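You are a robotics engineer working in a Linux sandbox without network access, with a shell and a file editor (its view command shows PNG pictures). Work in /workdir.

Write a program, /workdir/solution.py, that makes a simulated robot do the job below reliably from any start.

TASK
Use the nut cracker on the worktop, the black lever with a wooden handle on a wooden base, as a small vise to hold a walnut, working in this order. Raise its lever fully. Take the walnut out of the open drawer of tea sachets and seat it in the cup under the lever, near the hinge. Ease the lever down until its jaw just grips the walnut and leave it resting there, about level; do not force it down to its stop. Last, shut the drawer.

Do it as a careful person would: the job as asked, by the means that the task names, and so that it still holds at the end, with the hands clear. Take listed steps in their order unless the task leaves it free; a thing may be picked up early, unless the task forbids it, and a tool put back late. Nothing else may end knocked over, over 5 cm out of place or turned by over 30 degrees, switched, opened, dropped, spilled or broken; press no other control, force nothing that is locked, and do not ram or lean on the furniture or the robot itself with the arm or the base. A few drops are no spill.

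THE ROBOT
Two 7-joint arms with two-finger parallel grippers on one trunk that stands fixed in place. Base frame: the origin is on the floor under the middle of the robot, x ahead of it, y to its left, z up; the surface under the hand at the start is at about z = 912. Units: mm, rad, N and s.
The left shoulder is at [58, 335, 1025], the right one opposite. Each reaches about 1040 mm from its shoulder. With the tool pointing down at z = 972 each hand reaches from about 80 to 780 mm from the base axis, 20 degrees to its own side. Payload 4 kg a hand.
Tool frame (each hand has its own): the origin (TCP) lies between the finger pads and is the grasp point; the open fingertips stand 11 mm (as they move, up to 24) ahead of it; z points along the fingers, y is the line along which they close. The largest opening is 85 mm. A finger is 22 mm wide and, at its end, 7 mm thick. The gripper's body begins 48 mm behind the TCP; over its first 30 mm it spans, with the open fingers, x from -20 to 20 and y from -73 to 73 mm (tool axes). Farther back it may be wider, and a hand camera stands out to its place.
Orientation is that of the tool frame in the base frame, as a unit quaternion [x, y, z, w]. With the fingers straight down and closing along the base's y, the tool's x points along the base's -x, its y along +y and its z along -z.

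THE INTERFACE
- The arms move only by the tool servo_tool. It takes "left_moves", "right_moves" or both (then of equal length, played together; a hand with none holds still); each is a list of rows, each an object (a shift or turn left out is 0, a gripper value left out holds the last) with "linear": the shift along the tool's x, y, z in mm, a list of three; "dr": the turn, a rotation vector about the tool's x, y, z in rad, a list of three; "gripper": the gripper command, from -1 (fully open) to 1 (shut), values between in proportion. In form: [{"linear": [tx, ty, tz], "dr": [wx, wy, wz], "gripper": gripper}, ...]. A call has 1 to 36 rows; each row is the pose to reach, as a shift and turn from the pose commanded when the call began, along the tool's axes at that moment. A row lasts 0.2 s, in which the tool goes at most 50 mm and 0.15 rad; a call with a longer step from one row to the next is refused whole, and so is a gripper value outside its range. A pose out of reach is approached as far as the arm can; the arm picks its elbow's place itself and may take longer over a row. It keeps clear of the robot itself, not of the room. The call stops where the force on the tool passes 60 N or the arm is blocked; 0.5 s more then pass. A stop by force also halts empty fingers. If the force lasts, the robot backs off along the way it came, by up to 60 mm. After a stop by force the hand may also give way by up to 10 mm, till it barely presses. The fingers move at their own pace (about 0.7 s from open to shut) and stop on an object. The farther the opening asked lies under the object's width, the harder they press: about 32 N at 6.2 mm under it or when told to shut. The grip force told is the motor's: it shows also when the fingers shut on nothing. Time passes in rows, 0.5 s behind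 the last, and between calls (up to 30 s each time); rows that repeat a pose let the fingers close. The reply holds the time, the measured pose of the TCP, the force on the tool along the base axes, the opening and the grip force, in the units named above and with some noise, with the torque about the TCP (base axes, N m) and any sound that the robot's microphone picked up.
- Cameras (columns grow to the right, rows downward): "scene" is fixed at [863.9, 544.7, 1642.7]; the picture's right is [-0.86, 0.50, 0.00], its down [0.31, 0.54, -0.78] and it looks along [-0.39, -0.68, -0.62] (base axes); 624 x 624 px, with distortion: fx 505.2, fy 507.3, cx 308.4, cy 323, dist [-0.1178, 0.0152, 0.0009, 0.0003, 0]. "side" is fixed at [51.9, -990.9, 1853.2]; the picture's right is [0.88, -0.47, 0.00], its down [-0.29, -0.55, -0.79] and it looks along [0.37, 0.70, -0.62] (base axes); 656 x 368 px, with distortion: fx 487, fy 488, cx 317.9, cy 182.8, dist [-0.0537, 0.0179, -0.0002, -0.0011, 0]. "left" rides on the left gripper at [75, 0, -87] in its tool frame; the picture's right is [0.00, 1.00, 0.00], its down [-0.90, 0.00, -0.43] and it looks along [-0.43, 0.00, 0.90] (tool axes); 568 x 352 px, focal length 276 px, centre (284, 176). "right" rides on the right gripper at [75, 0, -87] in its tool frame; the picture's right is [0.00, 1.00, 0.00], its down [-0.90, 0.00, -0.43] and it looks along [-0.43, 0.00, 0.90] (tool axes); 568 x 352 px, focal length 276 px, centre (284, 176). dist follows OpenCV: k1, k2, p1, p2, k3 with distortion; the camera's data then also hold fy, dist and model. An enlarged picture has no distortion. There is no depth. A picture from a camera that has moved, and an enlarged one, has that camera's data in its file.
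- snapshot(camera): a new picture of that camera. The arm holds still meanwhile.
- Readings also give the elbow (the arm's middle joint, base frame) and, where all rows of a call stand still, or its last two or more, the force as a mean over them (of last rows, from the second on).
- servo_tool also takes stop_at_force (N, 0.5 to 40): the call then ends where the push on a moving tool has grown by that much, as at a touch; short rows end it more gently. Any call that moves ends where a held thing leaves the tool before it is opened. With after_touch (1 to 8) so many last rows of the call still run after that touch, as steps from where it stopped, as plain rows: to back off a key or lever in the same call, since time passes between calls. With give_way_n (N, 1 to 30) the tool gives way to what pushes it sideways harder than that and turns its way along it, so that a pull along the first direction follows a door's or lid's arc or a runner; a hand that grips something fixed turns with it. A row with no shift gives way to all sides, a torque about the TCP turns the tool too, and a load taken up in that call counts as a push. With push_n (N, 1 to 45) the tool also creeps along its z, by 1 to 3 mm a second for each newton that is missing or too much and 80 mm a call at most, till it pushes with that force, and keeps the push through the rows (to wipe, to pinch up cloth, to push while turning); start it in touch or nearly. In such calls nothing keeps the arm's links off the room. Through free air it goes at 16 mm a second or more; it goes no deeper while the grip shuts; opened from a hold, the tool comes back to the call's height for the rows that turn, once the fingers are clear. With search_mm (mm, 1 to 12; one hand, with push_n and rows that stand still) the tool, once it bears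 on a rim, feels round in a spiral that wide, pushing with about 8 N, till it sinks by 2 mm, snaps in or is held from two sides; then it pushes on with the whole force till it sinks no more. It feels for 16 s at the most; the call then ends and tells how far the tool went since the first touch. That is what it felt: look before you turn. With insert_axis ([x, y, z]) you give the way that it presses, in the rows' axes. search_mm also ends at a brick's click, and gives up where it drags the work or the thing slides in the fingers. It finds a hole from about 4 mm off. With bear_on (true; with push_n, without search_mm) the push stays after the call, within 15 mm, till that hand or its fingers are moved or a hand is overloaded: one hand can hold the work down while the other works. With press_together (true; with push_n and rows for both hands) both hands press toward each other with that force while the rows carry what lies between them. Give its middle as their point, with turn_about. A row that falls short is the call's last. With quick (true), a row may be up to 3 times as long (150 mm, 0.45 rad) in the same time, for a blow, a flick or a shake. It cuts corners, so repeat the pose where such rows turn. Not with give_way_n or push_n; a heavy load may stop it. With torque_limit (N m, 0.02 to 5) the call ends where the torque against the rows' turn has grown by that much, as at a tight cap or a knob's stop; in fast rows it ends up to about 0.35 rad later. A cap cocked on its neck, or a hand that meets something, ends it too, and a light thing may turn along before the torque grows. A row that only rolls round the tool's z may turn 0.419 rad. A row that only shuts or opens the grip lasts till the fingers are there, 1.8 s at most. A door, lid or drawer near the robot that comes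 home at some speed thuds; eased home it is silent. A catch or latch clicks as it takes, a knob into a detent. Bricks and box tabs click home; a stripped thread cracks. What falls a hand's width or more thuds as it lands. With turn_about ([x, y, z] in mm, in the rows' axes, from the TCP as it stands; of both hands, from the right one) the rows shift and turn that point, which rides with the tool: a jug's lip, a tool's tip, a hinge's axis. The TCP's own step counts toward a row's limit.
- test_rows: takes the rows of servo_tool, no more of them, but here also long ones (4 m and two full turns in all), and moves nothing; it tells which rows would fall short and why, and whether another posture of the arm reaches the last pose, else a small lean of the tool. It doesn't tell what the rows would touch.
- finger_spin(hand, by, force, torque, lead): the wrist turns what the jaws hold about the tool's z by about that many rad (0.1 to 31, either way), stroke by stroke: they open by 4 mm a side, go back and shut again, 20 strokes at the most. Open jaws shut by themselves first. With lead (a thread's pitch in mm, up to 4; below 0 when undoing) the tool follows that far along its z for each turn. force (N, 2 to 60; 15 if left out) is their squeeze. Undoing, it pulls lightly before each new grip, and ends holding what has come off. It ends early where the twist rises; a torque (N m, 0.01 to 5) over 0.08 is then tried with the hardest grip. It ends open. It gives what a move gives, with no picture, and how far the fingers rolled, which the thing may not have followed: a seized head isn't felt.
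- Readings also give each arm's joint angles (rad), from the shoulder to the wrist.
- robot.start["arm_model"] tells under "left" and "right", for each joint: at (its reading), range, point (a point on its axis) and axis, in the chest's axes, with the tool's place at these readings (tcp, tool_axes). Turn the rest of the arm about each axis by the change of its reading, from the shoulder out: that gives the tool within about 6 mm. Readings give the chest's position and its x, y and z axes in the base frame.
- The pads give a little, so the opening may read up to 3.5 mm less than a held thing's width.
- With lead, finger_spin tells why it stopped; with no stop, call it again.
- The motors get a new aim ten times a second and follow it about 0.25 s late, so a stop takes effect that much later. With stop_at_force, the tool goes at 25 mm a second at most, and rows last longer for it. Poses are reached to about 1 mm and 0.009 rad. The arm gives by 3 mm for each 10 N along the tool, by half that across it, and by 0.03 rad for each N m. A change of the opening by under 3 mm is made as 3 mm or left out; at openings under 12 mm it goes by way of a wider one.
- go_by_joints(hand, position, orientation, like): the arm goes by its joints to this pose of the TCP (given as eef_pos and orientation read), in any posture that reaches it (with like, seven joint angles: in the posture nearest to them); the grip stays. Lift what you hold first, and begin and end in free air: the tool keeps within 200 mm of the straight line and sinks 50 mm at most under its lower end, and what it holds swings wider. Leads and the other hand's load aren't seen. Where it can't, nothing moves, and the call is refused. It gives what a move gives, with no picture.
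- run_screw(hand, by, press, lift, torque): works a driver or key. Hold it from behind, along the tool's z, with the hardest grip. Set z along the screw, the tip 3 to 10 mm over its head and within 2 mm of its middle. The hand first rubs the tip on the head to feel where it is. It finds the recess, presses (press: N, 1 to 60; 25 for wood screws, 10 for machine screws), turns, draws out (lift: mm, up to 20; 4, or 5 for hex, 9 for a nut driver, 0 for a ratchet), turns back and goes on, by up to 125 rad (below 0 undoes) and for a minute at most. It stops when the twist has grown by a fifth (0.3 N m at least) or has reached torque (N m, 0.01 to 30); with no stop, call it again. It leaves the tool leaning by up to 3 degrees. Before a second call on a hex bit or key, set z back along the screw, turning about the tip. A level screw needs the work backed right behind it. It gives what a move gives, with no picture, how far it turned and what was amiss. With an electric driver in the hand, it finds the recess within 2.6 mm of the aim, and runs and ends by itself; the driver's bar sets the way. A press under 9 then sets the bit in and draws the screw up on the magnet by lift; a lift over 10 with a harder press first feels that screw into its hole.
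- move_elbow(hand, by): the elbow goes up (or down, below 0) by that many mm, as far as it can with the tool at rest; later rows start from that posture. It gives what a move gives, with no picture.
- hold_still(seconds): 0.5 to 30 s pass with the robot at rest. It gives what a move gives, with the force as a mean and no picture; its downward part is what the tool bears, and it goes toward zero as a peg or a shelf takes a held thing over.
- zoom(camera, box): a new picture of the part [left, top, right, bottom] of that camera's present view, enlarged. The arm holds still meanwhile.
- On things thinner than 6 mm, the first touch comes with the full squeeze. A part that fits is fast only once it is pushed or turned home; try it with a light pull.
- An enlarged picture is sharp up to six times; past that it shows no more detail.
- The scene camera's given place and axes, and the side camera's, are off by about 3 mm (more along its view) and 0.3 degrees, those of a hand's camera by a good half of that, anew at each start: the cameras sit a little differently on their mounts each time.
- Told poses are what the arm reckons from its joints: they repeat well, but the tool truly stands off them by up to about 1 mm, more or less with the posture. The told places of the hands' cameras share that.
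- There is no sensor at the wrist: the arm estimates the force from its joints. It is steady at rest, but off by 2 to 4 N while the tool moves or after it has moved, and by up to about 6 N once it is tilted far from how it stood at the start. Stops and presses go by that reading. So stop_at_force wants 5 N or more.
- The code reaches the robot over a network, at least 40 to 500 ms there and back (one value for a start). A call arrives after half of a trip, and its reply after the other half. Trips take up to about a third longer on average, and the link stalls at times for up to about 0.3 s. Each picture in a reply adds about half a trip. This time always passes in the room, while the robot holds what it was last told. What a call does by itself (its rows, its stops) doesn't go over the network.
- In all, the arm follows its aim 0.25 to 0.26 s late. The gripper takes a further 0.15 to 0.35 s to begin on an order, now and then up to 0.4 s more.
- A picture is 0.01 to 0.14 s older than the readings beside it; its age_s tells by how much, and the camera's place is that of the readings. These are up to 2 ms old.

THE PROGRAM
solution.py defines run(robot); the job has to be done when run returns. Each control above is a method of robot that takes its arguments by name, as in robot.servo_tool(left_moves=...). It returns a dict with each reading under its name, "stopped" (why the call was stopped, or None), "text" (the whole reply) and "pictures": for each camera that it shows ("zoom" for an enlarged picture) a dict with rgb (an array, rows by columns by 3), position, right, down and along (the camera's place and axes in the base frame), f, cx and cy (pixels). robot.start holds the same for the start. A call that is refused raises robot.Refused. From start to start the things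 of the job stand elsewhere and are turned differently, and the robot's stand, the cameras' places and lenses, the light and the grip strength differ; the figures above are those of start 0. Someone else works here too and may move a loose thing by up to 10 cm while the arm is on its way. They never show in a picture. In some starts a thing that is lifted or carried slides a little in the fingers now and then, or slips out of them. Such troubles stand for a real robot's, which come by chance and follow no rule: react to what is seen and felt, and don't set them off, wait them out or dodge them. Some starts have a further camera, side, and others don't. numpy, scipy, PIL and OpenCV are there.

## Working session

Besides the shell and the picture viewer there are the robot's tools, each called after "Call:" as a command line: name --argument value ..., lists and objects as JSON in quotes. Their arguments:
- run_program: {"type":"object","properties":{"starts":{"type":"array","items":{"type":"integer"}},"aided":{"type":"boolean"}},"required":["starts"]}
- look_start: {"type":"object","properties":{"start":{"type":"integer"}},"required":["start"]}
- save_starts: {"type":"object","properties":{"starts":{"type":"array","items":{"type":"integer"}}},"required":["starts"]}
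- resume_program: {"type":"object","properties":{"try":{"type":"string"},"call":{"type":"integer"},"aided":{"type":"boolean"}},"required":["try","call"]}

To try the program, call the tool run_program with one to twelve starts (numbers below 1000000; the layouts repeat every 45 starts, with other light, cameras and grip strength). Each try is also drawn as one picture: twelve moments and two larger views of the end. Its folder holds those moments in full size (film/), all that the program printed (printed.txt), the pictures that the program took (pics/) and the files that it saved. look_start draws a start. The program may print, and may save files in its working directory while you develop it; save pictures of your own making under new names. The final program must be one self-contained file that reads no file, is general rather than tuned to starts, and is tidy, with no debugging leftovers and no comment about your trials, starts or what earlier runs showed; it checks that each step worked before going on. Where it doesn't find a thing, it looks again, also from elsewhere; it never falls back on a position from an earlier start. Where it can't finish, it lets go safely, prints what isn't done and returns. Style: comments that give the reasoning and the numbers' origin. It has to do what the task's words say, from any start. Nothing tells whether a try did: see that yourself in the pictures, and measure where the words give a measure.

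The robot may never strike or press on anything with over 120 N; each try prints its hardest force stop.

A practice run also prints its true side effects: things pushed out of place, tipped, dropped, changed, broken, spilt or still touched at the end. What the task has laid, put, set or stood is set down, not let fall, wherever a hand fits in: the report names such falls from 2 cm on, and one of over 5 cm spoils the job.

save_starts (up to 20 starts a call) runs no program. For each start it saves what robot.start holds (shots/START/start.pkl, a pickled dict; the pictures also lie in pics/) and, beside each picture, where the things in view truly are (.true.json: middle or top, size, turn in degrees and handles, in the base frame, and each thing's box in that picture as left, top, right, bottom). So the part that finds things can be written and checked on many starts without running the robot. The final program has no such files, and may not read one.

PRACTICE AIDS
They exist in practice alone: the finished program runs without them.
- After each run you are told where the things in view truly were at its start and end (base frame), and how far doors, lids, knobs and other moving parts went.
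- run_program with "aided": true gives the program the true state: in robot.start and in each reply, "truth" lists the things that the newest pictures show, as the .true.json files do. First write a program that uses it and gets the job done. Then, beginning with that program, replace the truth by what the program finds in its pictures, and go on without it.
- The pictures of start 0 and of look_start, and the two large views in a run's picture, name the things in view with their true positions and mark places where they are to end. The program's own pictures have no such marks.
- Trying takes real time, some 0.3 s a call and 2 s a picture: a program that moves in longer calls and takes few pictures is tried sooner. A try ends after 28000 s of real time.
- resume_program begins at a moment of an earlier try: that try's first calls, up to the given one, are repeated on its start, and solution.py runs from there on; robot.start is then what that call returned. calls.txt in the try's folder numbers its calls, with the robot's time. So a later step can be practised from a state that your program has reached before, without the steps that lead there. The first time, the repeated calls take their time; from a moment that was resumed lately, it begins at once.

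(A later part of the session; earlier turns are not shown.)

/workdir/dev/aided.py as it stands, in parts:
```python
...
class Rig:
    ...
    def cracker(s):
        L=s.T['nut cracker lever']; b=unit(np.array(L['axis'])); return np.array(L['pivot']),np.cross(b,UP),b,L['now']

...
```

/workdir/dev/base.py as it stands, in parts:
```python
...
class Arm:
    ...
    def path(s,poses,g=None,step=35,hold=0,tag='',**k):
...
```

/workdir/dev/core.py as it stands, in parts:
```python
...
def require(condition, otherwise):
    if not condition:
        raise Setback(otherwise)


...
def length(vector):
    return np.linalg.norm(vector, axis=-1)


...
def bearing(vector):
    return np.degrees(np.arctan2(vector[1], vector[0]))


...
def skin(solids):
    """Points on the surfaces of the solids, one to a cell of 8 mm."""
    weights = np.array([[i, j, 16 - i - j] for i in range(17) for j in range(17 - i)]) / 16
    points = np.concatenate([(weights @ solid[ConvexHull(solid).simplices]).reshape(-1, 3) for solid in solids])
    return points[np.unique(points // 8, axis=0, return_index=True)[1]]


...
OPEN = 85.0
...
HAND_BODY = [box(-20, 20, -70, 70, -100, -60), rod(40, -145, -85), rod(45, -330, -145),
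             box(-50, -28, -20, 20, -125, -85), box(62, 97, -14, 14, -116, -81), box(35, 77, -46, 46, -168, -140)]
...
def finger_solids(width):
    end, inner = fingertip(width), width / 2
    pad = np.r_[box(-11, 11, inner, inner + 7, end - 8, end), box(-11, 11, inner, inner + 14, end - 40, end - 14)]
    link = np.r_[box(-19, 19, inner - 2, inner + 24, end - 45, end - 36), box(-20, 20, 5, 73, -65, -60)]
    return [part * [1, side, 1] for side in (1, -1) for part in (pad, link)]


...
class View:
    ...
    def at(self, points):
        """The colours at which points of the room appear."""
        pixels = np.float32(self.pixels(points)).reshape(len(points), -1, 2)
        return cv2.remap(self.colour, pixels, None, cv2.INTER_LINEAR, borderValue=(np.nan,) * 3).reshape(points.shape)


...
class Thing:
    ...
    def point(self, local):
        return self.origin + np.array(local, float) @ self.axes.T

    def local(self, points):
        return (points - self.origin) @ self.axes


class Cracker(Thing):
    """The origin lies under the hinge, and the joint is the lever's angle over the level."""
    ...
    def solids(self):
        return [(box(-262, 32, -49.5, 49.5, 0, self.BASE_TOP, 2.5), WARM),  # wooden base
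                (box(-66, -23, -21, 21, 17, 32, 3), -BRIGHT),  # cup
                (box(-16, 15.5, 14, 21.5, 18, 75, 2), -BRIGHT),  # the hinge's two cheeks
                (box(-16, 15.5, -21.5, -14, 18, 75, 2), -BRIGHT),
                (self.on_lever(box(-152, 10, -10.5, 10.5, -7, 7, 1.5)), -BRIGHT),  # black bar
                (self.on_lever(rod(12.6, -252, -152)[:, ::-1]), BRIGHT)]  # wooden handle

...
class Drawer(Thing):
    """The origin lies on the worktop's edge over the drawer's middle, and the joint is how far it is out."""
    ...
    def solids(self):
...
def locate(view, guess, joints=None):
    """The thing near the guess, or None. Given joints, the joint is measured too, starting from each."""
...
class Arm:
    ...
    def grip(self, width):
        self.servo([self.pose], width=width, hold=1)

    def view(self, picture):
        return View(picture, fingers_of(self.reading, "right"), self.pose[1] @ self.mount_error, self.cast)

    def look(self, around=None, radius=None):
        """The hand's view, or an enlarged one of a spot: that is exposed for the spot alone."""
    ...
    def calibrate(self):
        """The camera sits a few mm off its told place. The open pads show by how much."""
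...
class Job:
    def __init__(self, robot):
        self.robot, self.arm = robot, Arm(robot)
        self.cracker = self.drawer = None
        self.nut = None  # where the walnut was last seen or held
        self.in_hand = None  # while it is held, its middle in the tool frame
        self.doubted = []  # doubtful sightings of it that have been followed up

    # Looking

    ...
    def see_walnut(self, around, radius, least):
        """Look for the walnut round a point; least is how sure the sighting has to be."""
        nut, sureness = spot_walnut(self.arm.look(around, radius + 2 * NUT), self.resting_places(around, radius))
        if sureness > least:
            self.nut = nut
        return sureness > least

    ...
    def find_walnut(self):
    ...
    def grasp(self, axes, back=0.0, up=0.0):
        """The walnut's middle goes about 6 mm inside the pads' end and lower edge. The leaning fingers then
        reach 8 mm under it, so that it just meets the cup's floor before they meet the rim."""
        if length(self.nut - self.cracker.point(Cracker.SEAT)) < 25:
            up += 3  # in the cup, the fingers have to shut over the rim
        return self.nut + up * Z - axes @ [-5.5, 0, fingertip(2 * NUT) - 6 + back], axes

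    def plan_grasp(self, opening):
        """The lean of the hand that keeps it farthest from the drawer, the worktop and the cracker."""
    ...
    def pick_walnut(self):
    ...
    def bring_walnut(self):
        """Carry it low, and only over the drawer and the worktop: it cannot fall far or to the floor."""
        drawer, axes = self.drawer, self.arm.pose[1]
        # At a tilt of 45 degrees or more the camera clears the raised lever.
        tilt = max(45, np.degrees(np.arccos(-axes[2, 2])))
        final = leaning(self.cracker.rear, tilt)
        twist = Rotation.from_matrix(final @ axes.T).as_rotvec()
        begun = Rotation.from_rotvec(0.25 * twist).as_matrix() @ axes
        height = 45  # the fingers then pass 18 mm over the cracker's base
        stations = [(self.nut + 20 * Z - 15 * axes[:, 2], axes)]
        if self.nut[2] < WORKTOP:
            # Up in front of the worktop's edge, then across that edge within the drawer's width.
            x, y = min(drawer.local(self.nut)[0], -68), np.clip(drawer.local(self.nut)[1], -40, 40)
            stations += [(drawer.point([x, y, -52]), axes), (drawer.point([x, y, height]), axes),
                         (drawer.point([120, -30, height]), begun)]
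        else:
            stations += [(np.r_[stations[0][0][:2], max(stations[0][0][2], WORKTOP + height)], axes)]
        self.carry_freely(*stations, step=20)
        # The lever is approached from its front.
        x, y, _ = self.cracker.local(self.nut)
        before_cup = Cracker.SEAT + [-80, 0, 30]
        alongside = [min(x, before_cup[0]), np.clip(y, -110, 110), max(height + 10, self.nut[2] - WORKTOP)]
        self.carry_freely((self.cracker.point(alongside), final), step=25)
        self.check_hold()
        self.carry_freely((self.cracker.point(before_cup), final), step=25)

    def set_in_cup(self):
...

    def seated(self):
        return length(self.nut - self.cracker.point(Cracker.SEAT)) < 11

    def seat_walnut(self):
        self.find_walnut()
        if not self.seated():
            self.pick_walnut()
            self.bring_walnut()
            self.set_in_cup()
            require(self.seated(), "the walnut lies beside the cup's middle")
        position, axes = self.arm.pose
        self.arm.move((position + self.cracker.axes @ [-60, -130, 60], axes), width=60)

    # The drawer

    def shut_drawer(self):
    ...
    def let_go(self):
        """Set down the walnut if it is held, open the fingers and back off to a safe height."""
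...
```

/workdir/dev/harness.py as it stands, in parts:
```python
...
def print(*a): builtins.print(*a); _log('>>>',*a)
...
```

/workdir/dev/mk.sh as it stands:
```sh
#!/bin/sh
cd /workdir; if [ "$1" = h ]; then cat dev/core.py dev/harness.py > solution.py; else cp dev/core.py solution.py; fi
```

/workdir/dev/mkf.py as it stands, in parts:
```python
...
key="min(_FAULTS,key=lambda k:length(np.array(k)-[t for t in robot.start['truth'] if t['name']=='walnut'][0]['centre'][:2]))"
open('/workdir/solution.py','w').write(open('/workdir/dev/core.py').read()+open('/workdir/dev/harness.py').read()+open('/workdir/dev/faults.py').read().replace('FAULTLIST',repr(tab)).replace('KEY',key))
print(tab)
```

```bash
cd /workdir && python - <<'EOF'
p='dev/core.py'; s=open(p).read()
def rep(a,b):
    global s
    assert s.count(a)==1,a
    s=s.replace(a,b)
rep('''        self.doubted = []  # doubtful sightings of it that have been followed up
''','''        self.doubted = []  # doubtful sightings of it that have been followed up
        self.askew = False  # whether it has just been seen from close by to lie off the cup's middle
''')
rep('''    def seated(self):
        return length(self.nut - self.cracker.point(Cracker.SEAT)) < 11

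    def seat_walnut(self):
        self.find_walnut()
        if not self.seated():
            self.pick_walnut()
            self.bring_walnut()
            self.set_in_cup()
            require(self.seated(), "the walnut lies beside the cup's middle")
''','''    def seated(self):
        """Farther out, the walnut can lie propped on the cup's wall and hold the lever over the level."""
        return length(self.nut - self.cracker.point(Cracker.SEAT)) < 10

    def seat_walnut(self):
        # The look from close by is the better one, so what it found amiss is put right whatever a lookout shows.
        askew, self.askew = self.askew, False
        self.find_walnut()
        if askew or not self.seated():
            self.pick_walnut()
            self.bring_walnut()
            self.set_in_cup()
            self.askew = not self.seated()
            require(not self.askew, "the walnut lies beside the cup's middle")
''')
open(p,'w').write(s)
EOF
cat > dev/t12.py <<'EOF'
import sys; sys.path.insert(0,'dev')
from core import *
class R: start={}
for cx,cy in ((618,-407),(760,-480),(750,-270),(590,-430)):
  for off in ((0,0),(8,0),(13,0),(10,8),(10,-8),(-10,8),(-10,-8)):
    j=Job(R()); j.cracker=Cracker(cx,cy,-45,80); j.drawer=Drawer(735,108,-45,250)
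    j.nut=j.cracker.point(Cracker.SEAT+[*off,0])
    try: A=j.plan_grasp(50)
    except Setback as e: print(off,e); continue
    p,A=j.grasp(A); pts=np.c_[p+skin(finger_solids(50)+HAND_BODY)@A.T]; pts=np.c_[pts,np.ones(len(pts))]
    room=[(pts@ConvexHull(j.cracker.point(s)).equations.T).max(1).min() for s,_ in j.cracker.solids()]
    print((cx,cy),off,'tilt %.0f head %.0f'%(np.degrees(np.arccos(-A[2,2])),bearing(A[:,2])),np.round(room,0))
EOF
python dev/t12.py; cat dev/faults.py dev/mkf.py | head -70
```

```text
(618, -407) (0, 0) tilt 45 head -44 [20. 11. 18. 17. 13. 16.]
(618, -407) (8, 0) tilt 50 head -45 [19. 11. 12. 12. 18. 19.]
(618, -407) (13, 0) tilt 60 head -45 [19. 11. 10. 10. 24. 32.]
(618, -407) (10, 8) tilt 50 head -49 [19.  8. 14.  9. 15. 19.]
(618, -407) (10, -8) tilt 50 head -41 [19.  8. 10. 14. 15. 19.]
(618, -407) (-10, 8) tilt 45 head -73 [20. 10. 15. 41. 23. 22.]
(618, -407) (-10, -8) tilt 45 head -14 [20. 11. 40. 13. 18. 22.]
(760, -480) (0, 0) tilt 45 head -45 [20. 11. 18. 18. 13. 16.]
(760, -480) (8, 0) tilt 50 head -45 [19. 11. 12. 12. 18. 19.]
(760, -480) (13, 0) tilt 60 head -45 [19. 11. 10. 10. 24. 32.]
(760, -480) (10, 8) tilt 50 head -50 [19.  8. 14.  9. 15. 19.]
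(760, -480) (10, -8) tilt 50 head -41 [19.  8. 10. 14. 15. 19.]
(760, -480) (-10, 8) tilt 50 head -79 [19. 11. 13. 40. 28. 30.]
(760, -480) (-10, -8) tilt 50 head -10 [19. 12. 39. 11. 26. 29.]
(750, -270) (0, 0) tilt 45 head -47 [20. 11. 17. 18. 13. 16.]
(750, -270) (8, 0) tilt 50 head -47 [19. 11. 11. 13. 18. 19.]
(750, -270) (13, 0) tilt 60 head -43 [19. 10. 11.  9. 23. 31.]
(750, -270) (10, 8) tilt 50 head -52 [19.  8. 13. 11. 15. 19.]
(750, -270) (10, -8) tilt 50 head -43 [19.  8.  9. 15. 15. 19.]
(750, -270) (-10, 8) tilt 45 head -46 [20.  8. 29. 25. 23. 22.]
(750, -270) (-10, -8) tilt 45 head -11 [20. 12. 38. 11. 18. 22.]
(590, -430) (0, 0) tilt 45 head -47 [20. 11. 17. 19. 13. 16.]
(590, -430) (8, 0) tilt 50 head -43 [19. 11. 13. 11. 17. 19.]
(590, -430) (13, 0) tilt 60 head -43 [19. 10. 10.  9. 23. 31.]
(590, -430) (10, 8) tilt 50 head -52 [19.  8. 13. 11. 15. 19.]
(590, -430) (10, -8) tilt 50 head -44 [19.  8.  8. 15. 15. 19.]
(590, -430) (-10, 8) tilt 50 head -76 [19. 11. 15. 41. 29. 30.]
(590, -430) (-10, -8) tilt 45 head -12 [20. 11. 39. 12. 18. 22.]

# ======== fault injection (development only) ========
_FAULTS=FAULTLIST
_F={}
_carry,_confirm,_seew,_pick,_set,_take,_raise=Job.carry,Job.confirm_cracker,Job.see_walnut,Job.pick_walnut,Job.set_in_cup,Job.lift_handle,Job.raise_lever
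def _once(name):
    if _F.get('f')==name: _F['f']=None; print('INJECT',name); return True
def _drop(self): self.arm.grip(46); self.arm.grip(22)
def carry(self,*st,**o):
    _F['n']=_F.get('n',0)+1
    if _F['n']==1 and len(st)==4:
        for name,k in (('drop_low',2),('drop_high',3),('drop_top',4)):
            if _once(name):
                _carry(self,*st[:k],**o); _drop(self); return _carry(self,*st[min(k,3):],**o)
    if _F['n']==2 and _once('drop_mid'):
        _carry(self,((self.nut+st[0][0])/2,self.arm.pose[1]),**o); _drop(self)
    if _F['n']==3 and _once('drop_front'): _drop(self)
    if _F['n']==4 and _once('drop_base'): _drop(self)
    if _F['n']==2 and _once('slide'): self.in_hand=self.in_hand-7*(self.arm.pose[1].T@-Z)
    return _carry(self,*st,**o)
Job.carry=carry
def _shift(self,d,h=0): self.cracker=self.cracker.shifted([*(self.cracker.axes@d)[:2],h,0])
def raise_lever(self):
    if _once('cr_early'): _shift(self,[-50,80,0],10)
    return _raise(self)
Job.raise_lever=raise_lever
def take_handle(self):
    if _once('cr_take'): _shift(self,[-60,-70,0],-8)
    return _take(self)
Job.lift_handle=take_handle
def pick_walnut(self):
    if _once('nut_moved'): self.nut=self.nut+self.drawer.axes@[-20,-45*np.sign(self.drawer.local(self.nut)[1]),0]
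    return _pick(self)
Job.pick_walnut=pick_walnut
_findw=Job.find_walnut
def find_walnut(self):
    _findw(self)
    if _once('cr_carry'): _shift(self,[-50,60,0],8)
Job.find_walnut=find_walnut
_seatw=Job.seat_walnut
def seat_walnut(self):
    if _once('skip_nut'): return
    return _seatw(self)
Job.seat_walnut=seat_walnut
def run(robot):
    from zlib import crc32
    _F['f']=_FAULTS[KEY]
    _run(_Spy(robot))
# usage: mkf.py start:fault ...   (keyed by the walnut's and the cracker's true place at the start; aided runs only)
import sys; sys.path.insert(0,'/workdir/dev')
from lib import truth
tab={}
for a in sys.argv[1:]:
    s,f=a.split(':'); T=truth(int(s)%45); tab[tuple(round(x) for x in T['walnut']['centre'][:2])]=f
key="min(_FAULTS,key=lambda k:length(np.array(k)-[t for t in robot.start['truth'] if t['name']=='walnut'][0]['centre'][:2]))"
open('/workdir/solution.py','w').write(open('/workdir/dev/core.py').read()+open('/workdir/dev/harness.py').read()+open('/workdir/dev/faults.py').read().replace('FAULTLIST',repr(tab)).replace('KEY',key))
print(tab)
```

```bash
cd /workdir && cat > dev/res.py <<'EOF'

# ======== resume at the close look after a first seating (development only) ========
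_raise,_seat=Job.raise_lever,Job.seat_walnut
def _survey(self):
    t,A=self.arm.pose; g=t+A[:,2]*75+45*_U
    self.drawer=Drawer(735.4,107.6,-45,250)
    self.cracker=locate(self.arm.look(),Cracker(g[0],g[1],-45,80))
    self.see_walnut(self.cracker.point(Cracker.SEAT),24,0.5)
    print('close look',self.cracker.local(self.nut)-Cracker.SEAT)
    self.askew=True; self.let_go(); self.arm.grip(OPEN); view=self.arm.calibrate()
    beside=self.cracker.point([[x,y,0] for x in range(-200,20,20) for y in (-90,-75,75,90)])
    self.arm.cast+=np.nanmedian(view.at(beside),0)*[0,1,1]
def _skip(self): Job.raise_lever=_raise
Job.survey,Job.raise_lever,Job.shut_drawer=_survey,_skip,lambda self:None
EOF
cat dev/core.py dev/harness.py dev/res.py > solution.py
```

```text
(no output)
```

Call:
resume_program --try "runs/032_start165" --call 79 --aided true

```text
start 165: the program ran to its end; ended at 367 s after 84 calls; force stops 0; side effects: none; picture: runs/033_start165/film.png
truly, at the start (base frame, mm): nut cracker lever middle [520.0, -311.0, 961.0], turned to -6.0 degrees (shut -6.0, open 80.0); walnut middle [682.0, 180.0, 766.0], turned 155.0 degrees; nut cracker cup top [584.0, -375.0, 935.0], turned -135.0 degrees; toaster drawer middle [705.0, 138.0, 771.0], slid to 250.0 (shut 0.0, open 340.0); nut cracker middle [534.0, -325.0, 950.0], turned -135.0 degrees
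truly, at the end (base frame, mm): nut cracker lever middle [522.0, -310.0, 968.0], turned to -3.0 degrees (shut -6.0, open 80.0); walnut middle [583.0, -371.0, 950.0], turned 50.0 degrees; nut cracker cup top [586.0, -375.0, 935.0], turned -135.0 degrees; toaster drawer middle [705.0, 138.0, 771.0], slid to 250.0 (shut 0.0, open 340.0); nut cracker middle [537.0, -325.0, 950.0], turned -135.0 degrees; lemon middle [511.0, -683.0, 935.0], turned -133.0 degrees; dishwasher normal button middle [431.0, -211.0, 806.0], slid to -0.0 (shut 0.0, open 2.0); dishwasher heavy button middle [459.0, -183.0, 806.0], slid to -0.0 (shut 0.0, open 2.0); plate easel middle [830.0, -446.0, 1346.0], turned -165.0 degrees
truly, parts that move: nut cracker lever turns from -6 (shut) to 80 (open) degrees: -6 at the start, -6 to 80 on the way, -3 at the end; toaster drawer slides from 0 (shut) to 340 (open) mm: 250 at the start, 250 to 250 on the way, 250 at the end; dishwasher quick button slides from 0 (shut) to 2 (open) mm: -0 at the start, -0 to -0 on the way, -0 at the end; dishwasher cancel button slides from 0 (shut) to 2 (open) mm: -0 at the start, -0 to -0 on the way, -0 at the end; dishwasher normal button slides from 0 (shut) to 2 (open) mm: -0 at the start, -0 to -0 on the way, -0 at the end; dishwasher start button slides from 0 (shut) to 2 (open) mm: -0 at the start, -0 to -0 on the way, -0 at the end; dishwasher heavy button slides from 0 (shut) to 2 (open) mm: -0 at the start, -0 to -0 on the way, -0 at the end; toaster cancel button slides from 0 (shut) to 2 (open) mm: -0 at the start, -0 to -0 on the way, -0 at the end
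close look [11.71902662 -0.13274814  0.38725785]
Could not seat the walnut in the cup at this attempt: the walnut lies beside the cup's middle.
Done: the lever rests on the walnut at -3.2 degrees, and the drawer is shut.
```

Call:
resume_program --try "runs/032_start162" --call 83 --aided true

```text
start 162: the program ran to its end; ended at 280 s after 58 calls; force stops 0; side effects: none; picture: runs/034_start162/film.png
truly, at the start (base frame, mm): nut cracker lever middle [624.0, -207.0, 961.0], turned to -6.0 degrees (shut -6.0, open 80.0); walnut middle [694.0, 140.0, 766.0], turned 129.0 degrees; nut cracker cup top [688.0, -271.0, 935.0], turned -135.0 degrees; toaster drawer middle [705.0, 138.0, 771.0], slid to 250.0 (shut 0.0, open 340.0); nut cracker middle [638.0, -221.0, 950.0], turned -135.0 degrees; lemon middle [615.0, -579.0, 935.0], turned -133.0 degrees; dishwasher quick button middle [402.0, -240.0, 806.0], slid to -0.0 (shut 0.0, open 2.0); dishwasher normal button middle [431.0, -211.0, 806.0], slid to -0.0 (shut 0.0, open 2.0); dishwasher heavy button middle [459.0, -183.0, 806.0], slid to -0.0 (shut 0.0, open 2.0); dishwasher cancel button middle [346.0, -296.0, 806.0], slid to -0.0 (shut 0.0, open 2.0); dishwasher start button middle [300.0, -342.0, 806.0], slid to -0.0 (shut 0.0, open 2.0); plate easel middle [830.0, -446.0, 1346.0], turned -165.0 degrees; painted plate middle [826.0, -430.0, 1374.0], turned -165.0 degrees; browning dial middle [871.0, -209.0, 954.0], turned to 90.0 degrees (shut 0.0, open 180.0)
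truly, at the end (base frame, mm): nut cracker lever middle [624.0, -207.0, 969.0], turned to -2.5 degrees (shut -6.0, open 80.0); walnut middle [689.0, -266.0, 950.0], turned 36.0 degrees; nut cracker cup top [688.0, -272.0, 935.0], turned -135.0 degrees; toaster drawer middle [705.0, 138.0, 771.0], slid to 250.0 (shut 0.0, open 340.0); nut cracker middle [638.0, -222.0, 950.0], turned -135.0 degrees; lemon middle [615.0, -579.0, 935.0], turned -133.0 degrees; plate easel middle [830.0, -446.0, 1346.0], turned -165.0 degrees; dishwasher quick button middle [402.0, -240.0, 806.0], slid to -0.0 (shut 0.0, open 2.0); dishwasher normal button middle [431.0, -211.0, 806.0], slid to -0.0 (shut 0.0, open 2.0); dishwasher heavy button middle [459.0, -183.0, 806.0], slid to -0.0 (shut 0.0, open 2.0); dishwasher cancel button middle [346.0, -296.0, 806.0], slid to -0.0 (shut 0.0, open 2.0); toaster cancel button middle [873.0, -240.0, 957.0], slid to -0.0 (shut 0.0, open 2.0); dishwasher start button middle [300.0, -342.0, 806.0], slid to -0.0 (shut 0.0, open 2.0); browning dial middle [871.0, -209.0, 954.0], turned to 90.0 degrees (shut 0.0, open 180.0); painted plate middle [826.0, -430.0, 1374.0], turned -165.0 degrees; toaster lever middle [969.0, -235.0, 1029.0], slid to -0.0 (shut 0.0, open 62.0)
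truly, parts that move: nut cracker lever turns from -6 (shut) to 80 (open) degrees: -6 at the start, -6 to 80 on the way, -2.5 at the end; toaster drawer slides from 0 (shut) to 340 (open) mm: 250 at the start, 250 to 250 on the way, 250 at the end; dishwasher quick button slides from 0 (shut) to 2 (open) mm: -0 at the start, -0 to -0 on the way, -0 at the end; dishwasher normal button slides from 0 (shut) to 2 (open) mm: -0 at the start, -0 to -0 on the way, -0 at the end; dishwasher heavy button slides from 0 (shut) to 2 (open) mm: -0 at the start, -0 to -0 on the way, -0 at the end; dishwasher cancel button slides from 0 (shut) to 2 (open) mm: -0 at the start, -0 to -0 on the way, -0 at the end; dishwasher start button slides from 0 (shut) to 2 (open) mm: -0 at the start, -0 to -0 on the way, -0 at the end; browning dial turns from 0 (shut) to 180 (open) degrees: 90 at the start, 90 to 90 on the way, 90 at the end
close look [11.67934246 -1.75661834  0.3742183 ]
Done: the lever rests on the walnut at -2.9 degrees, and the drawer is shut.
```

```bash
cd /workdir && cp dev/core.py dev/core_reseat.py && cp dev/core_031.py dev/core.py && sh dev/mk.sh && cmp solution.py runs/032_start165/solution.py && cmp solution.py runs/031_start150/solution.py && echo "solution.py = the version run in 031/032"; grep -c "harness\|truth\|askew" solution.py; for d in runs/033_start165 runs/034_start162; do echo $d; grep "nut \|>>>\|stopped" $d/out.txt | grep -v cracker | cut -c1-150; done
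```

```text
solution.py = the version run in 031/032
0
runs/033_start165
    nut 691 152 951 sure0.81 err 4.5 1.1 -1.6
>>> close look [11.71902662 -0.13274814  0.38725785]
se seat_walnut.find_walnut t225 p[551 119 1126] F[0 1 -1] w84.7 q[0.7 -0.1 0.0 2.1 1.1 1.0 -1.8]  
    nut 691 150 952 sure0.84 err 4.3 -0.7 -0.9
se seat_walnut.pick_walnut t230 p[602 151 1054] F[-1 1 0] w50.2 q[0.7 0.3 0.1 2.1 1.3 1.1 -2.2]  
    nut 693 149 951 sure0.81 err 6.1 -1.3 -2.2
se seat_walnut.pick_walnut t233 p[641 149 997] F[-0 1 0] w50.2 q[0.6 0.4 0.1 2.1 1.4 0.9 -2.4]  
    nut 692 149 952 sure0.81 err 5.1 -1.5 -1.4
se seat_walnut.pick_walnut t236 p[680 149 968] F[-1 1 -0] w50.2 q[0.5 0.5 0.2 2.1 1.6 0.9 -2.5]  
se seat_walnut.pick_walnut t238 p[679 150 968] F[-1 0 0] w29.3 q[0.5 0.5 0.2 2.1 1.6 0.9 -2.5]  
    nut 609 143 983 sure0.49 err 13.3 -5.7 2.1
se set_in_cup.carry t252 p[662 149 971] F[-0 1 1] w29.3 q[0.5 0.5 0.1 2.1 1.5 0.9 -2.5] stopped in row 12 (right hand): the force on the tool changed 
    nut 688 158 950 sure0.91 err 2.4 -0.4 -2.3
>>> Could not seat the walnut in the cup at this attempt: the walnut lies beside the cup's middle.
se seat_walnut.find_walnut t272 p[552 126 1126] F[0 2 -1] w85.1 q[0.7 -0.1 0.0 2.1 1.1 1.0 -1.8]  
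    nut 688 158 951 sure0.89 err 1.9 -0.5 -1.3
se seat_walnut.pick_walnut t277 p[610 156 1066] F[0 1 1] w50.5 q[0.6 0.2 0.1 1.9 1.0 1.0 -1.9]  
    nut 688 158 951 sure0.93 err 1.7 -0.5 -1.1
se seat_walnut.pick_walnut t280 p[643 157 1007] F[-0 1 -0] w50.5 q[0.5 0.3 0.1 2.0 1.2 0.8 -2.0]  
    nut 687 158 952 sure0.92 err 1.2 -0.9 -0.4
se seat_walnut.pick_walnut t283 p[678 158 969] F[-0 2 0] w50.5 q[0.5 0.4 0.2 2.0 1.3 0.7 -2.1]  
se seat_walnut.pick_walnut t285 p[678 158 970] F[-0 2 0] w32.7 q[0.5 0.4 0.2 2.0 1.3 0.7 -2.1]  
    nut 602 157 981 sure0.54 err 1.5 -0.9 -1.5
    nut 683 149 951 sure0.97 err 2.5 -2.0 1.0
se seat_walnut t311 p[565 19 1091] F[1 2 -1] w60.0 q[0.6 -0.2 0.1 2.2 1.0 1.1 -1.8]  
se lower_lever.lead_lever t358 p[549 141 966] F[0 1 2] w30.4 q[-0.6 0.3 -0.1 2.4 -1.6 0.8 1.1] stopped in row 32 (right hand): the force on the tool c
>>> Done: the lever rests on the walnut at -3.2 degrees, and the drawer is shut.
runs/034_start162
    nut 691 293 951 sure0.88 err 2.8 -2.3 -0.6
>>> close look [11.67934246 -1.75661834  0.3742183 ]
se seat_walnut.find_walnut t190 p[551 255 1126] F[-1 0 0] w84.9 q[0.7 0.2 0.0 1.8 1.1 1.1 -1.8]  
    nut 689 294 951 sure0.84 err 1.4 -0.8 -0.7
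se seat_walnut.pick_walnut t194 p[610 294 1068] F[-0 1 1] w49.9 q[0.6 0.5 0.1 1.5 0.9 1.1 -1.8]  
    nut 690 292 951 sure0.88 err 1.7 -2.5 -0.9
se seat_walnut.pick_walnut t196 p[645 293 1007] F[0 1 2] w49.9 q[0.6 0.6 0.1 1.5 1.0 1.0 -1.9]  
    nut 690 292 951 sure0.85 err 2.0 -2.4 -0.9
se seat_walnut.pick_walnut t200 p[680 292 969] F[-0 1 1] w49.9 q[0.5 0.7 0.1 1.6 1.0 0.9 -1.9]  
se seat_walnut.pick_walnut t201 p[680 293 969] F[-0 0 0] w32.5 q[0.5 0.7 0.1 1.5 1.0 0.9 -1.9]  
    nut 611 296 982 sure0.48 err 14.8 4.3 0.4
se set_in_cup.carry t214 p[659 293 975] F[2 -1 1] w31.6 q[0.6 0.6 0.1 1.6 1.0 0.9 -1.9] stopped in row 13 (right hand): the force on the tool changed 
    nut 673 289 951 sure0.94 err 0.4 -2.7 1.3
se seat_walnut t227 p[555 162 1098] F[1 0 1] w60.5 q[0.7 0.2 0.1 1.9 1.0 1.2 -1.9]  
se lower_lever.lead_lever t270 p[548 283 972] F[0 1 3] w30.4 q[-0.1 0.4 0.0 2.2 -1.8 0.7 1.0] stopped in row 28 (right hand): the force on the tool ch
>>> Done: the lever rests on the walnut at -2.9 degrees, and the drawer is shut.
```

```bash
cd /workdir && for f in runs/02[1-8]_start*/out.txt runs/030*/out.txt; do grep -A1 "zoom.*check_hold" $f | grep nut | awk -v f=${f#runs/} '{print f,$5,$7,$8,$9}' ; done | sed 's#/out.txt##' | sort -k3 -g | awk '{printf "%s %s [%s %s %s] | ", $1,$2,$3,$4,$5; if(NR%3==0) print ""}'; echo; python - <<'EOF'
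from PIL import Image, ImageDraw
import glob,os,re
sel=[]
for d in ('runs/033_start165','runs/034_start162'):
    f=[x for x in sorted(glob.glob(d+'/pics/*.png'))]
    n=len(re.findall(r'  pic\d+ ',open(d+'/out.txt').read())); f=f[-n:]
    sel+=[f[int(k)] for k in re.findall(r'pic(\d+) zoom \S*check_hold',open(d+'/out.txt').read())]
W,H=480,298
im=Image.new('RGB',(W*3,H))
for k,x in enumerate(sel):
    t=Image.open(x).convert('RGB').resize((W,H)); ImageDraw.Draw(t).text((4,4),x[5:],fill='yellow'); im.paste(t,(k*W,0))
im.save('dev/o.png')
EOF
```

```text
021_start0  [  ] | 021_start1  [  ] | 021_start2  [  ] | 
021_start3  [  ] | 021_start4  [  ] | 021_start4  [  ] | 
021_start5  [  ] | 021_start5  [  ] | 022_start10  [  ] | 
022_start11  [  ] | 022_start14  [  ] | 022_start7  [  ] | 
022_start8  [  ] | 022_start9  [  ] | 022_start9  [  ] | 
026_start10  [  ] | 026_start11  [  ] | 026_start14  [  ] | 
026_start17  [  ] | 026_start44  [  ] | 026_start7  [  ] | 
027_start1  [  ] | 027_start2  [  ] | 027_start4  [  ] | 
027_start4  [  ] | 027_start5  [  ] | 027_start6  [  ] | 
027_start9  [  ] | 028_start12  [  ] | 028_start12  [  ] | 
028_start13  [  ] | 028_start13  [  ] | 028_start5  [  ] | 
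028_start5  [  ] | 030_start140  [  ] | 027_start6 sure0.49 [-2.1 1.6 1.6] | 
028_start13 sure0.35 [-2.0 -0.2 -0.5] | 028_start12 sure0.49 [-1.6 -0.1 0.4] | 028_start13 sure0.45 [-1.2 -0.8 -2.5] | 
021_start4 sure0.46 [-0.7 0.2 2.1] | 027_start9 sure0.41 [-0.5 0.3 1.8] | 022_start9 sure0.34 [-0.1 -0.9 -1.4] | 
028_start5 sure0.59 [-0.1 0.5 -1.1] | 022_start9 sure0.41 [-0.0 -1.6 1.0] | 026_start17 sure0.50 [0.0 -0.1 -0.1] | 
021_start0 sure0.29 [0.2 -5.1 4.4] | 022_start11 sure0.38 [0.2 -4.3 6.1] | 026_start10 sure0.38 [0.5 -4.0 -0.6] | 
021_start5 sure0.60 [0.6 0.5 0.2] | 021_start2 sure0.43 [0.7 -0.4 0.8] | 022_start10 sure0.38 [0.9 -3.7 0.3] | 
022_start8 sure0.51 [0.9 -0.2 0.5] | 026_start7 sure0.49 [0.9 -0.1 0.3] | 027_start2 sure0.40 [1.3 -4.9 0.1] | 
021_start1 sure0.36 [1.5 -0.5 1.8] | 022_start7 sure0.52 [1.5 1.4 0.7] | 027_start5 sure0.37 [1.5 -2.8 -0.8] | 
030_start140 sure0.38 [1.5 -1.3 0.2] | 026_start14 sure0.49 [1.6 0.1 1.4] | 022_start14 sure0.49 [1.7 0.9 2.0] | 
026_start11 sure0.41 [1.7 -2.1 1.1] | 027_start4 sure0.35 [1.7 -3.4 1.2] | 028_start5 sure0.36 [1.8 -2.2 -0.6] | 
021_start4 sure0.37 [2.1 -2.1 0.9] | 027_start1 sure0.39 [2.4 -0.1 2.3] | 021_start5 sure0.43 [2.6 2.6 0.1] | 
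021_start3 sure0.46 [2.8 2.2 0.1] | 026_start44 sure0.36 [2.9 -5.2 -1.2] | 027_start4 sure0.37 [3.4 3.5 -0.9] | 
028_start12 sure0.30 [6.1 -1.3 3.9] | 
```

View /workdir/dev/o.png

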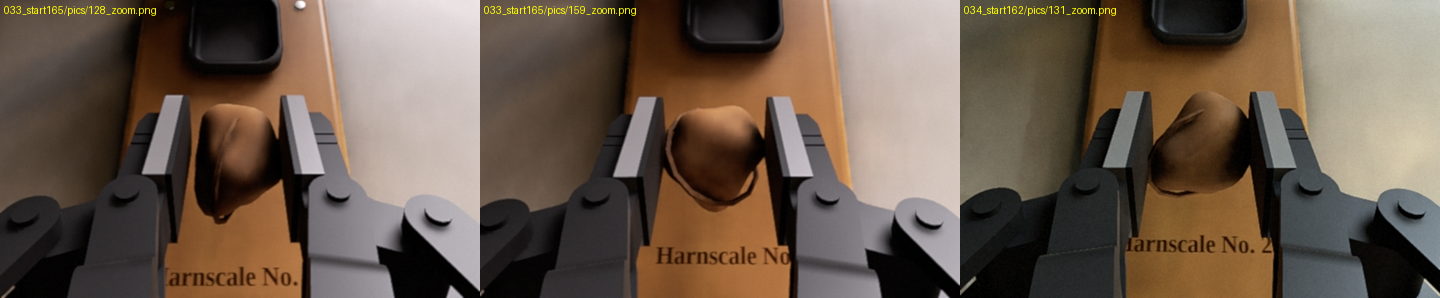

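```bash
cd /workdir && python - <<'EOF'
for p in ('dev/core.py','dev/core_reseat.py'):
    s=open(p).read()
    def rep(a,b):
        global s
        assert s.count(a)==1,a
        s=s.replace(a,b)
    rep('''        # The lever is approached from its front.
''','''        # The lever is approached from its front. The hold is checked beside the base, as its wood is walnut brown.
''')
    rep('''np.clip(y, -110, 110), max(height''','''110 if y > -60 else -110, max(height''')
    open(p,'w').write(s)
EOF
diff dev/core_031.py dev/core.py; awk 'length>120' dev/core.py; cat dev/core_reseat.py dev/harness.py dev/res.py > solution.py
```

```text
932c932
<         # The lever is approached from its front.
---
>         # The lever is approached from its front. The hold is checked beside the base, as its wood is walnut brown.
935c935
<         alongside = [min(x, before_cup[0]), np.clip(y, -110, 110), max(height + 10, self.nut[2] - WORKTOP)]
---
>         alongside = [min(x, before_cup[0]), 110 if y > -60 else -110, max(height + 10, self.nut[2] - WORKTOP)]
```

Call:
resume_program --try "runs/032_start165" --call 79 --aided true

```text
start 165: the program ran to its end; ended at 325 s after 57 calls; force stops 0; side effects: none; picture: runs/035_start165/film.png
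truly, at the start (base frame, mm): nut cracker lever middle [520.0, -311.0, 961.0], turned to -6.0 degrees (shut -6.0, open 80.0); walnut middle [682.0, 180.0, 766.0], turned 155.0 degrees; nut cracker cup top [584.0, -375.0, 935.0], turned -135.0 degrees; toaster drawer middle [705.0, 138.0, 771.0], slid to 250.0 (shut 0.0, open 340.0); nut cracker middle [534.0, -325.0, 950.0], turned -135.0 degrees
truly, at the end (base frame, mm): nut cracker lever middle [522.0, -310.0, 978.0], turned to 1.4 degrees (shut -6.0, open 80.0); walnut middle [582.0, -370.0, 952.0], turned 111.0 degrees; nut cracker cup top [586.0, -375.0, 935.0], turned -135.0 degrees; toaster drawer middle [705.0, 138.0, 771.0], slid to 250.0 (shut 0.0, open 340.0); nut cracker middle [536.0, -325.0, 950.0], turned -135.0 degrees; lemon middle [511.0, -683.0, 935.0], turned -133.0 degrees; dishwasher cancel button middle [346.0, -296.0, 806.0], slid to -0.0 (shut 0.0, open 2.0); dishwasher quick button middle [402.0, -240.0, 806.0], slid to -0.0 (shut 0.0, open 2.0); dishwasher normal button middle [431.0, -211.0, 806.0], slid to -0.0 (shut 0.0, open 2.0); dishwasher heavy button middle [459.0, -183.0, 806.0], slid to -0.0 (shut 0.0, open 2.0); plate easel middle [830.0, -446.0, 1346.0], turned -165.0 degrees
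truly, parts that move: nut cracker lever turns from -6 (shut) to 80 (open) degrees: -6 at the start, -6 to 80 on the way, 1.4 at the end; toaster drawer slides from 0 (shut) to 340 (open) mm: 250 at the start, 250 to 250 on the way, 250 at the end; dishwasher normal button slides from 0 (shut) to 2 (open) mm: -0 at the start, -0 to -0 on the way, -0 at the end; dishwasher quick button slides from 0 (shut) to 2 (open) mm: -0 at the start, -0 to -0 on the way, -0 at the end; dishwasher heavy button slides from 0 (shut) to 2 (open) mm: -0 at the start, -0 to -0 on the way, -0 at the end; dishwasher cancel button slides from 0 (shut) to 2 (open) mm: -0 at the start, -0 to -0 on the way, -0 at the end; browning dial turns from 0 (shut) to 180 (open) degrees: 90 at the start, 90 to 90 on the way, 90 at the end; toaster lever slides from 0 (shut) to 62 (open) mm: -0 at the start, -0 to -0 on the way, -0 at the end
close look [11.78405114 -0.012555    0.40883048]
Done: the lever rests on the walnut at 1.2 degrees, and the drawer is shut.
```

Call:
resume_program --try "runs/032_start162" --call 83 --aided true

```text
start 162: the program ran to its end; ended at 281 s after 57 calls; force stops 0; side effects: none; picture: runs/036_start162/film.png
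truly, at the start (base frame, mm): nut cracker lever middle [624.0, -207.0, 961.0], turned to -6.0 degrees (shut -6.0, open 80.0); walnut middle [694.0, 140.0, 766.0], turned 129.0 degrees; nut cracker cup top [688.0, -271.0, 935.0], turned -135.0 degrees; toaster drawer middle [705.0, 138.0, 771.0], slid to 250.0 (shut 0.0, open 340.0); nut cracker middle [638.0, -221.0, 950.0], turned -135.0 degrees; lemon middle [615.0, -579.0, 935.0], turned -133.0 degrees; dishwasher quick button middle [402.0, -240.0, 806.0], slid to -0.0 (shut 0.0, open 2.0); dishwasher normal button middle [431.0, -211.0, 806.0], slid to -0.0 (shut 0.0, open 2.0); dishwasher heavy button middle [459.0, -183.0, 806.0], slid to -0.0 (shut 0.0, open 2.0); dishwasher cancel button middle [346.0, -296.0, 806.0], slid to -0.0 (shut 0.0, open 2.0); dishwasher start button middle [300.0, -342.0, 806.0], slid to -0.0 (shut 0.0, open 2.0); plate easel middle [830.0, -446.0, 1346.0], turned -165.0 degrees; painted plate middle [826.0, -430.0, 1374.0], turned -165.0 degrees; browning dial middle [871.0, -209.0, 954.0], turned to 90.0 degrees (shut 0.0, open 180.0)
truly, at the end (base frame, mm): nut cracker lever middle [624.0, -207.0, 971.0], turned to -1.7 degrees (shut -6.0, open 80.0); walnut middle [696.0, -272.0, 951.0], turned 49.0 degrees; nut cracker cup top [688.0, -272.0, 935.0], turned -135.0 degrees; toaster drawer middle [705.0, 138.0, 771.0], slid to 250.0 (shut 0.0, open 340.0); nut cracker middle [639.0, -222.0, 950.0], turned -135.0 degrees; lemon middle [615.0, -579.0, 935.0], turned -133.0 degrees; plate easel middle [830.0, -446.0, 1346.0], turned -165.0 degrees; dishwasher quick button middle [402.0, -240.0, 806.0], slid to -0.0 (shut 0.0, open 2.0); dishwasher normal button middle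 [431.0, -211.0, 806.0], slid to -0.0 (shut 0.0, open 2.0); dishwasher heavy button middle [459.0, -183.0, 806.0], slid to -0.0 (shut 0.0, open 2.0); dishwasher cancel button middle [346.0, -296.0, 806.0], slid to -0.0 (shut 0.0, open 2.0); toaster cancel button middle [873.0, -240.0, 957.0], slid to -0.0 (shut 0.0, open 2.0); dishwasher start button middle [300.0, -342.0, 806.0], slid to -0.0 (shut 0.0, open 2.0); browning dial middle [871.0, -209.0, 954.0], turned to 90.0 degrees (shut 0.0, open 180.0); painted plate middle [826.0, -430.0, 1374.0], turned -165.0 degrees; toaster lever middle [969.0, -235.0, 1029.0], slid to -0.0 (shut 0.0, open 62.0)
truly, parts that move: nut cracker lever turns from -6 (shut) to 80 (open) degrees: -6 at the start, -6 to 80 on the way, -1.7 at the end; toaster drawer slides from 0 (shut) to 340 (open) mm: 250 at the start, 250 to 250 on the way, 250 at the end; dishwasher quick button slides from 0 (shut) to 2 (open) mm: -0 at the start, -0 to -0 on the way, -0 at the end; dishwasher normal button slides from 0 (shut) to 2 (open) mm: -0 at the start, -0 to -0 on the way, -0 at the end; dishwasher heavy button slides from 0 (shut) to 2 (open) mm: -0 at the start, -0 to -0 on the way, -0 at the end; dishwasher cancel button slides from 0 (shut) to 2 (open) mm: -0 at the start, -0 to -0 on the way, -0 at the end; dishwasher start button slides from 0 (shut) to 2 (open) mm: -0 at the start, -0 to -0 on the way, -0 at the end; browning dial turns from 0 (shut) to 180 (open) degrees: 90 at the start, 90 to 90 on the way, 90 at the end
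close look [11.36087972 -1.06642538  0.97826057]
Done: the lever rests on the walnut at -2.0 degrees, and the drawer is shut.
```

```bash
cd /workdir && sh dev/mk.sh && for d in runs/035_start165 runs/036_start162; do echo $d; grep "  nut [0-9]\|>>>\|stopped" $d/out.txt | cut -c1-130; done
```

```text
runs/035_start165
    nut 691 152 951 sure0.83 err 4.4 1.2 -1.6
>>> close look [11.78405114 -0.012555    0.40883048]
    nut 691 150 951 sure0.88 err 4.4 -0.7 -1.7
    nut 691 150 952 sure0.83 err 4.5 -0.6 -1.1
    nut 691 150 952 sure0.78 err 3.9 -0.4 -0.8
    nut 600 265 981 sure0.30 err 4.1 3.7 -0.5
se set_in_cup.carry t255 p[671 150 970] F[-1 0 1] w29.3 q[0.5 0.4 0.2 2.0 1.3 0.7 -2.1] stopped in row 18 (right hand): the force 
    nut 681 144 952 sure0.91 err 9.0 -5.2 -1.5
se lower_lever.lead_lever t315 p[548 141 982] F[0 -1 2] w30.0 q[-0.6 0.3 -0.1 2.3 -1.5 0.9 0.9] stopped in row 21 (right hand): th
>>> Done: the lever rests on the walnut at 1.2 degrees, and the drawer is shut.
runs/036_start162
    nut 690 293 952 sure0.87 err 2.2 -1.5 -0.0
>>> close look [11.36087972 -1.06642538  0.97826057]
    nut 690 293 951 sure0.86 err 2.3 -1.7 -1.0
    nut 690 293 952 sure0.88 err 1.6 -1.9 -0.5
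    nut 690 293 951 sure0.88 err 2.4 -2.2 -0.7
    nut 599 400 980 sure0.28 err 3.3 -4.3 -1.7
    nut 686 292 951 sure0.95 err 0.5 -2.7 1.2
se lower_lever.lead_lever t272 p[549 283 972] F[1 0 3] w30.4 q[-0.1 0.4 -0.0 2.2 -1.8 0.7 1.0] stopped in row 29 (right hand): the
>>> Done: the lever rests on the walnut at -2.0 degrees, and the drawer is shut.
```

```bash
cd /workdir && sed 's/self.cracker.point(Cracker.SEAT)) < 10$/self.cracker.point(Cracker.SEAT)) < 11/' dev/core_reseat.py > dev/core.py && cp dev/core.py dev/core_037.py && sh dev/mk.sh && diff dev/core_031.py solution.py; awk 'length>120' solution.py; grep -c "harness\|truth\|open(" solution.py; python -c "import solution" && echo imports; rm -rf __pycache__
```

```text
599a600
>         self.askew = False  # whether it has just been seen from close by to lie off the cup's middle
932c933
<         # The lever is approached from its front.
---
>         # The lever is approached from its front. The hold is checked beside the base, as its wood is walnut brown.
935c936
<         alongside = [min(x, before_cup[0]), np.clip(y, -110, 110), max(height + 10, self.nut[2] - WORKTOP)]
---
>         alongside = [min(x, before_cup[0]), 110 if y > -60 else -110, max(height + 10, self.nut[2] - WORKTOP)]
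961a963
>         """Farther out, the walnut can lie propped on the cup's wall and hold the lever over the level."""
964a967,968
>         # The look from close by is the better one, so what it found amiss is put right whatever a lookout shows.
>         askew, self.askew = self.askew, False
966c970
<         if not self.seated():
---
>         if askew or not self.seated():
970c974,975
<             require(self.seated(), "the walnut lies beside the cup's middle")
---
>             self.askew = not self.seated()
>             require(not self.askew, "the walnut lies beside the cup's middle")
0
imports
```

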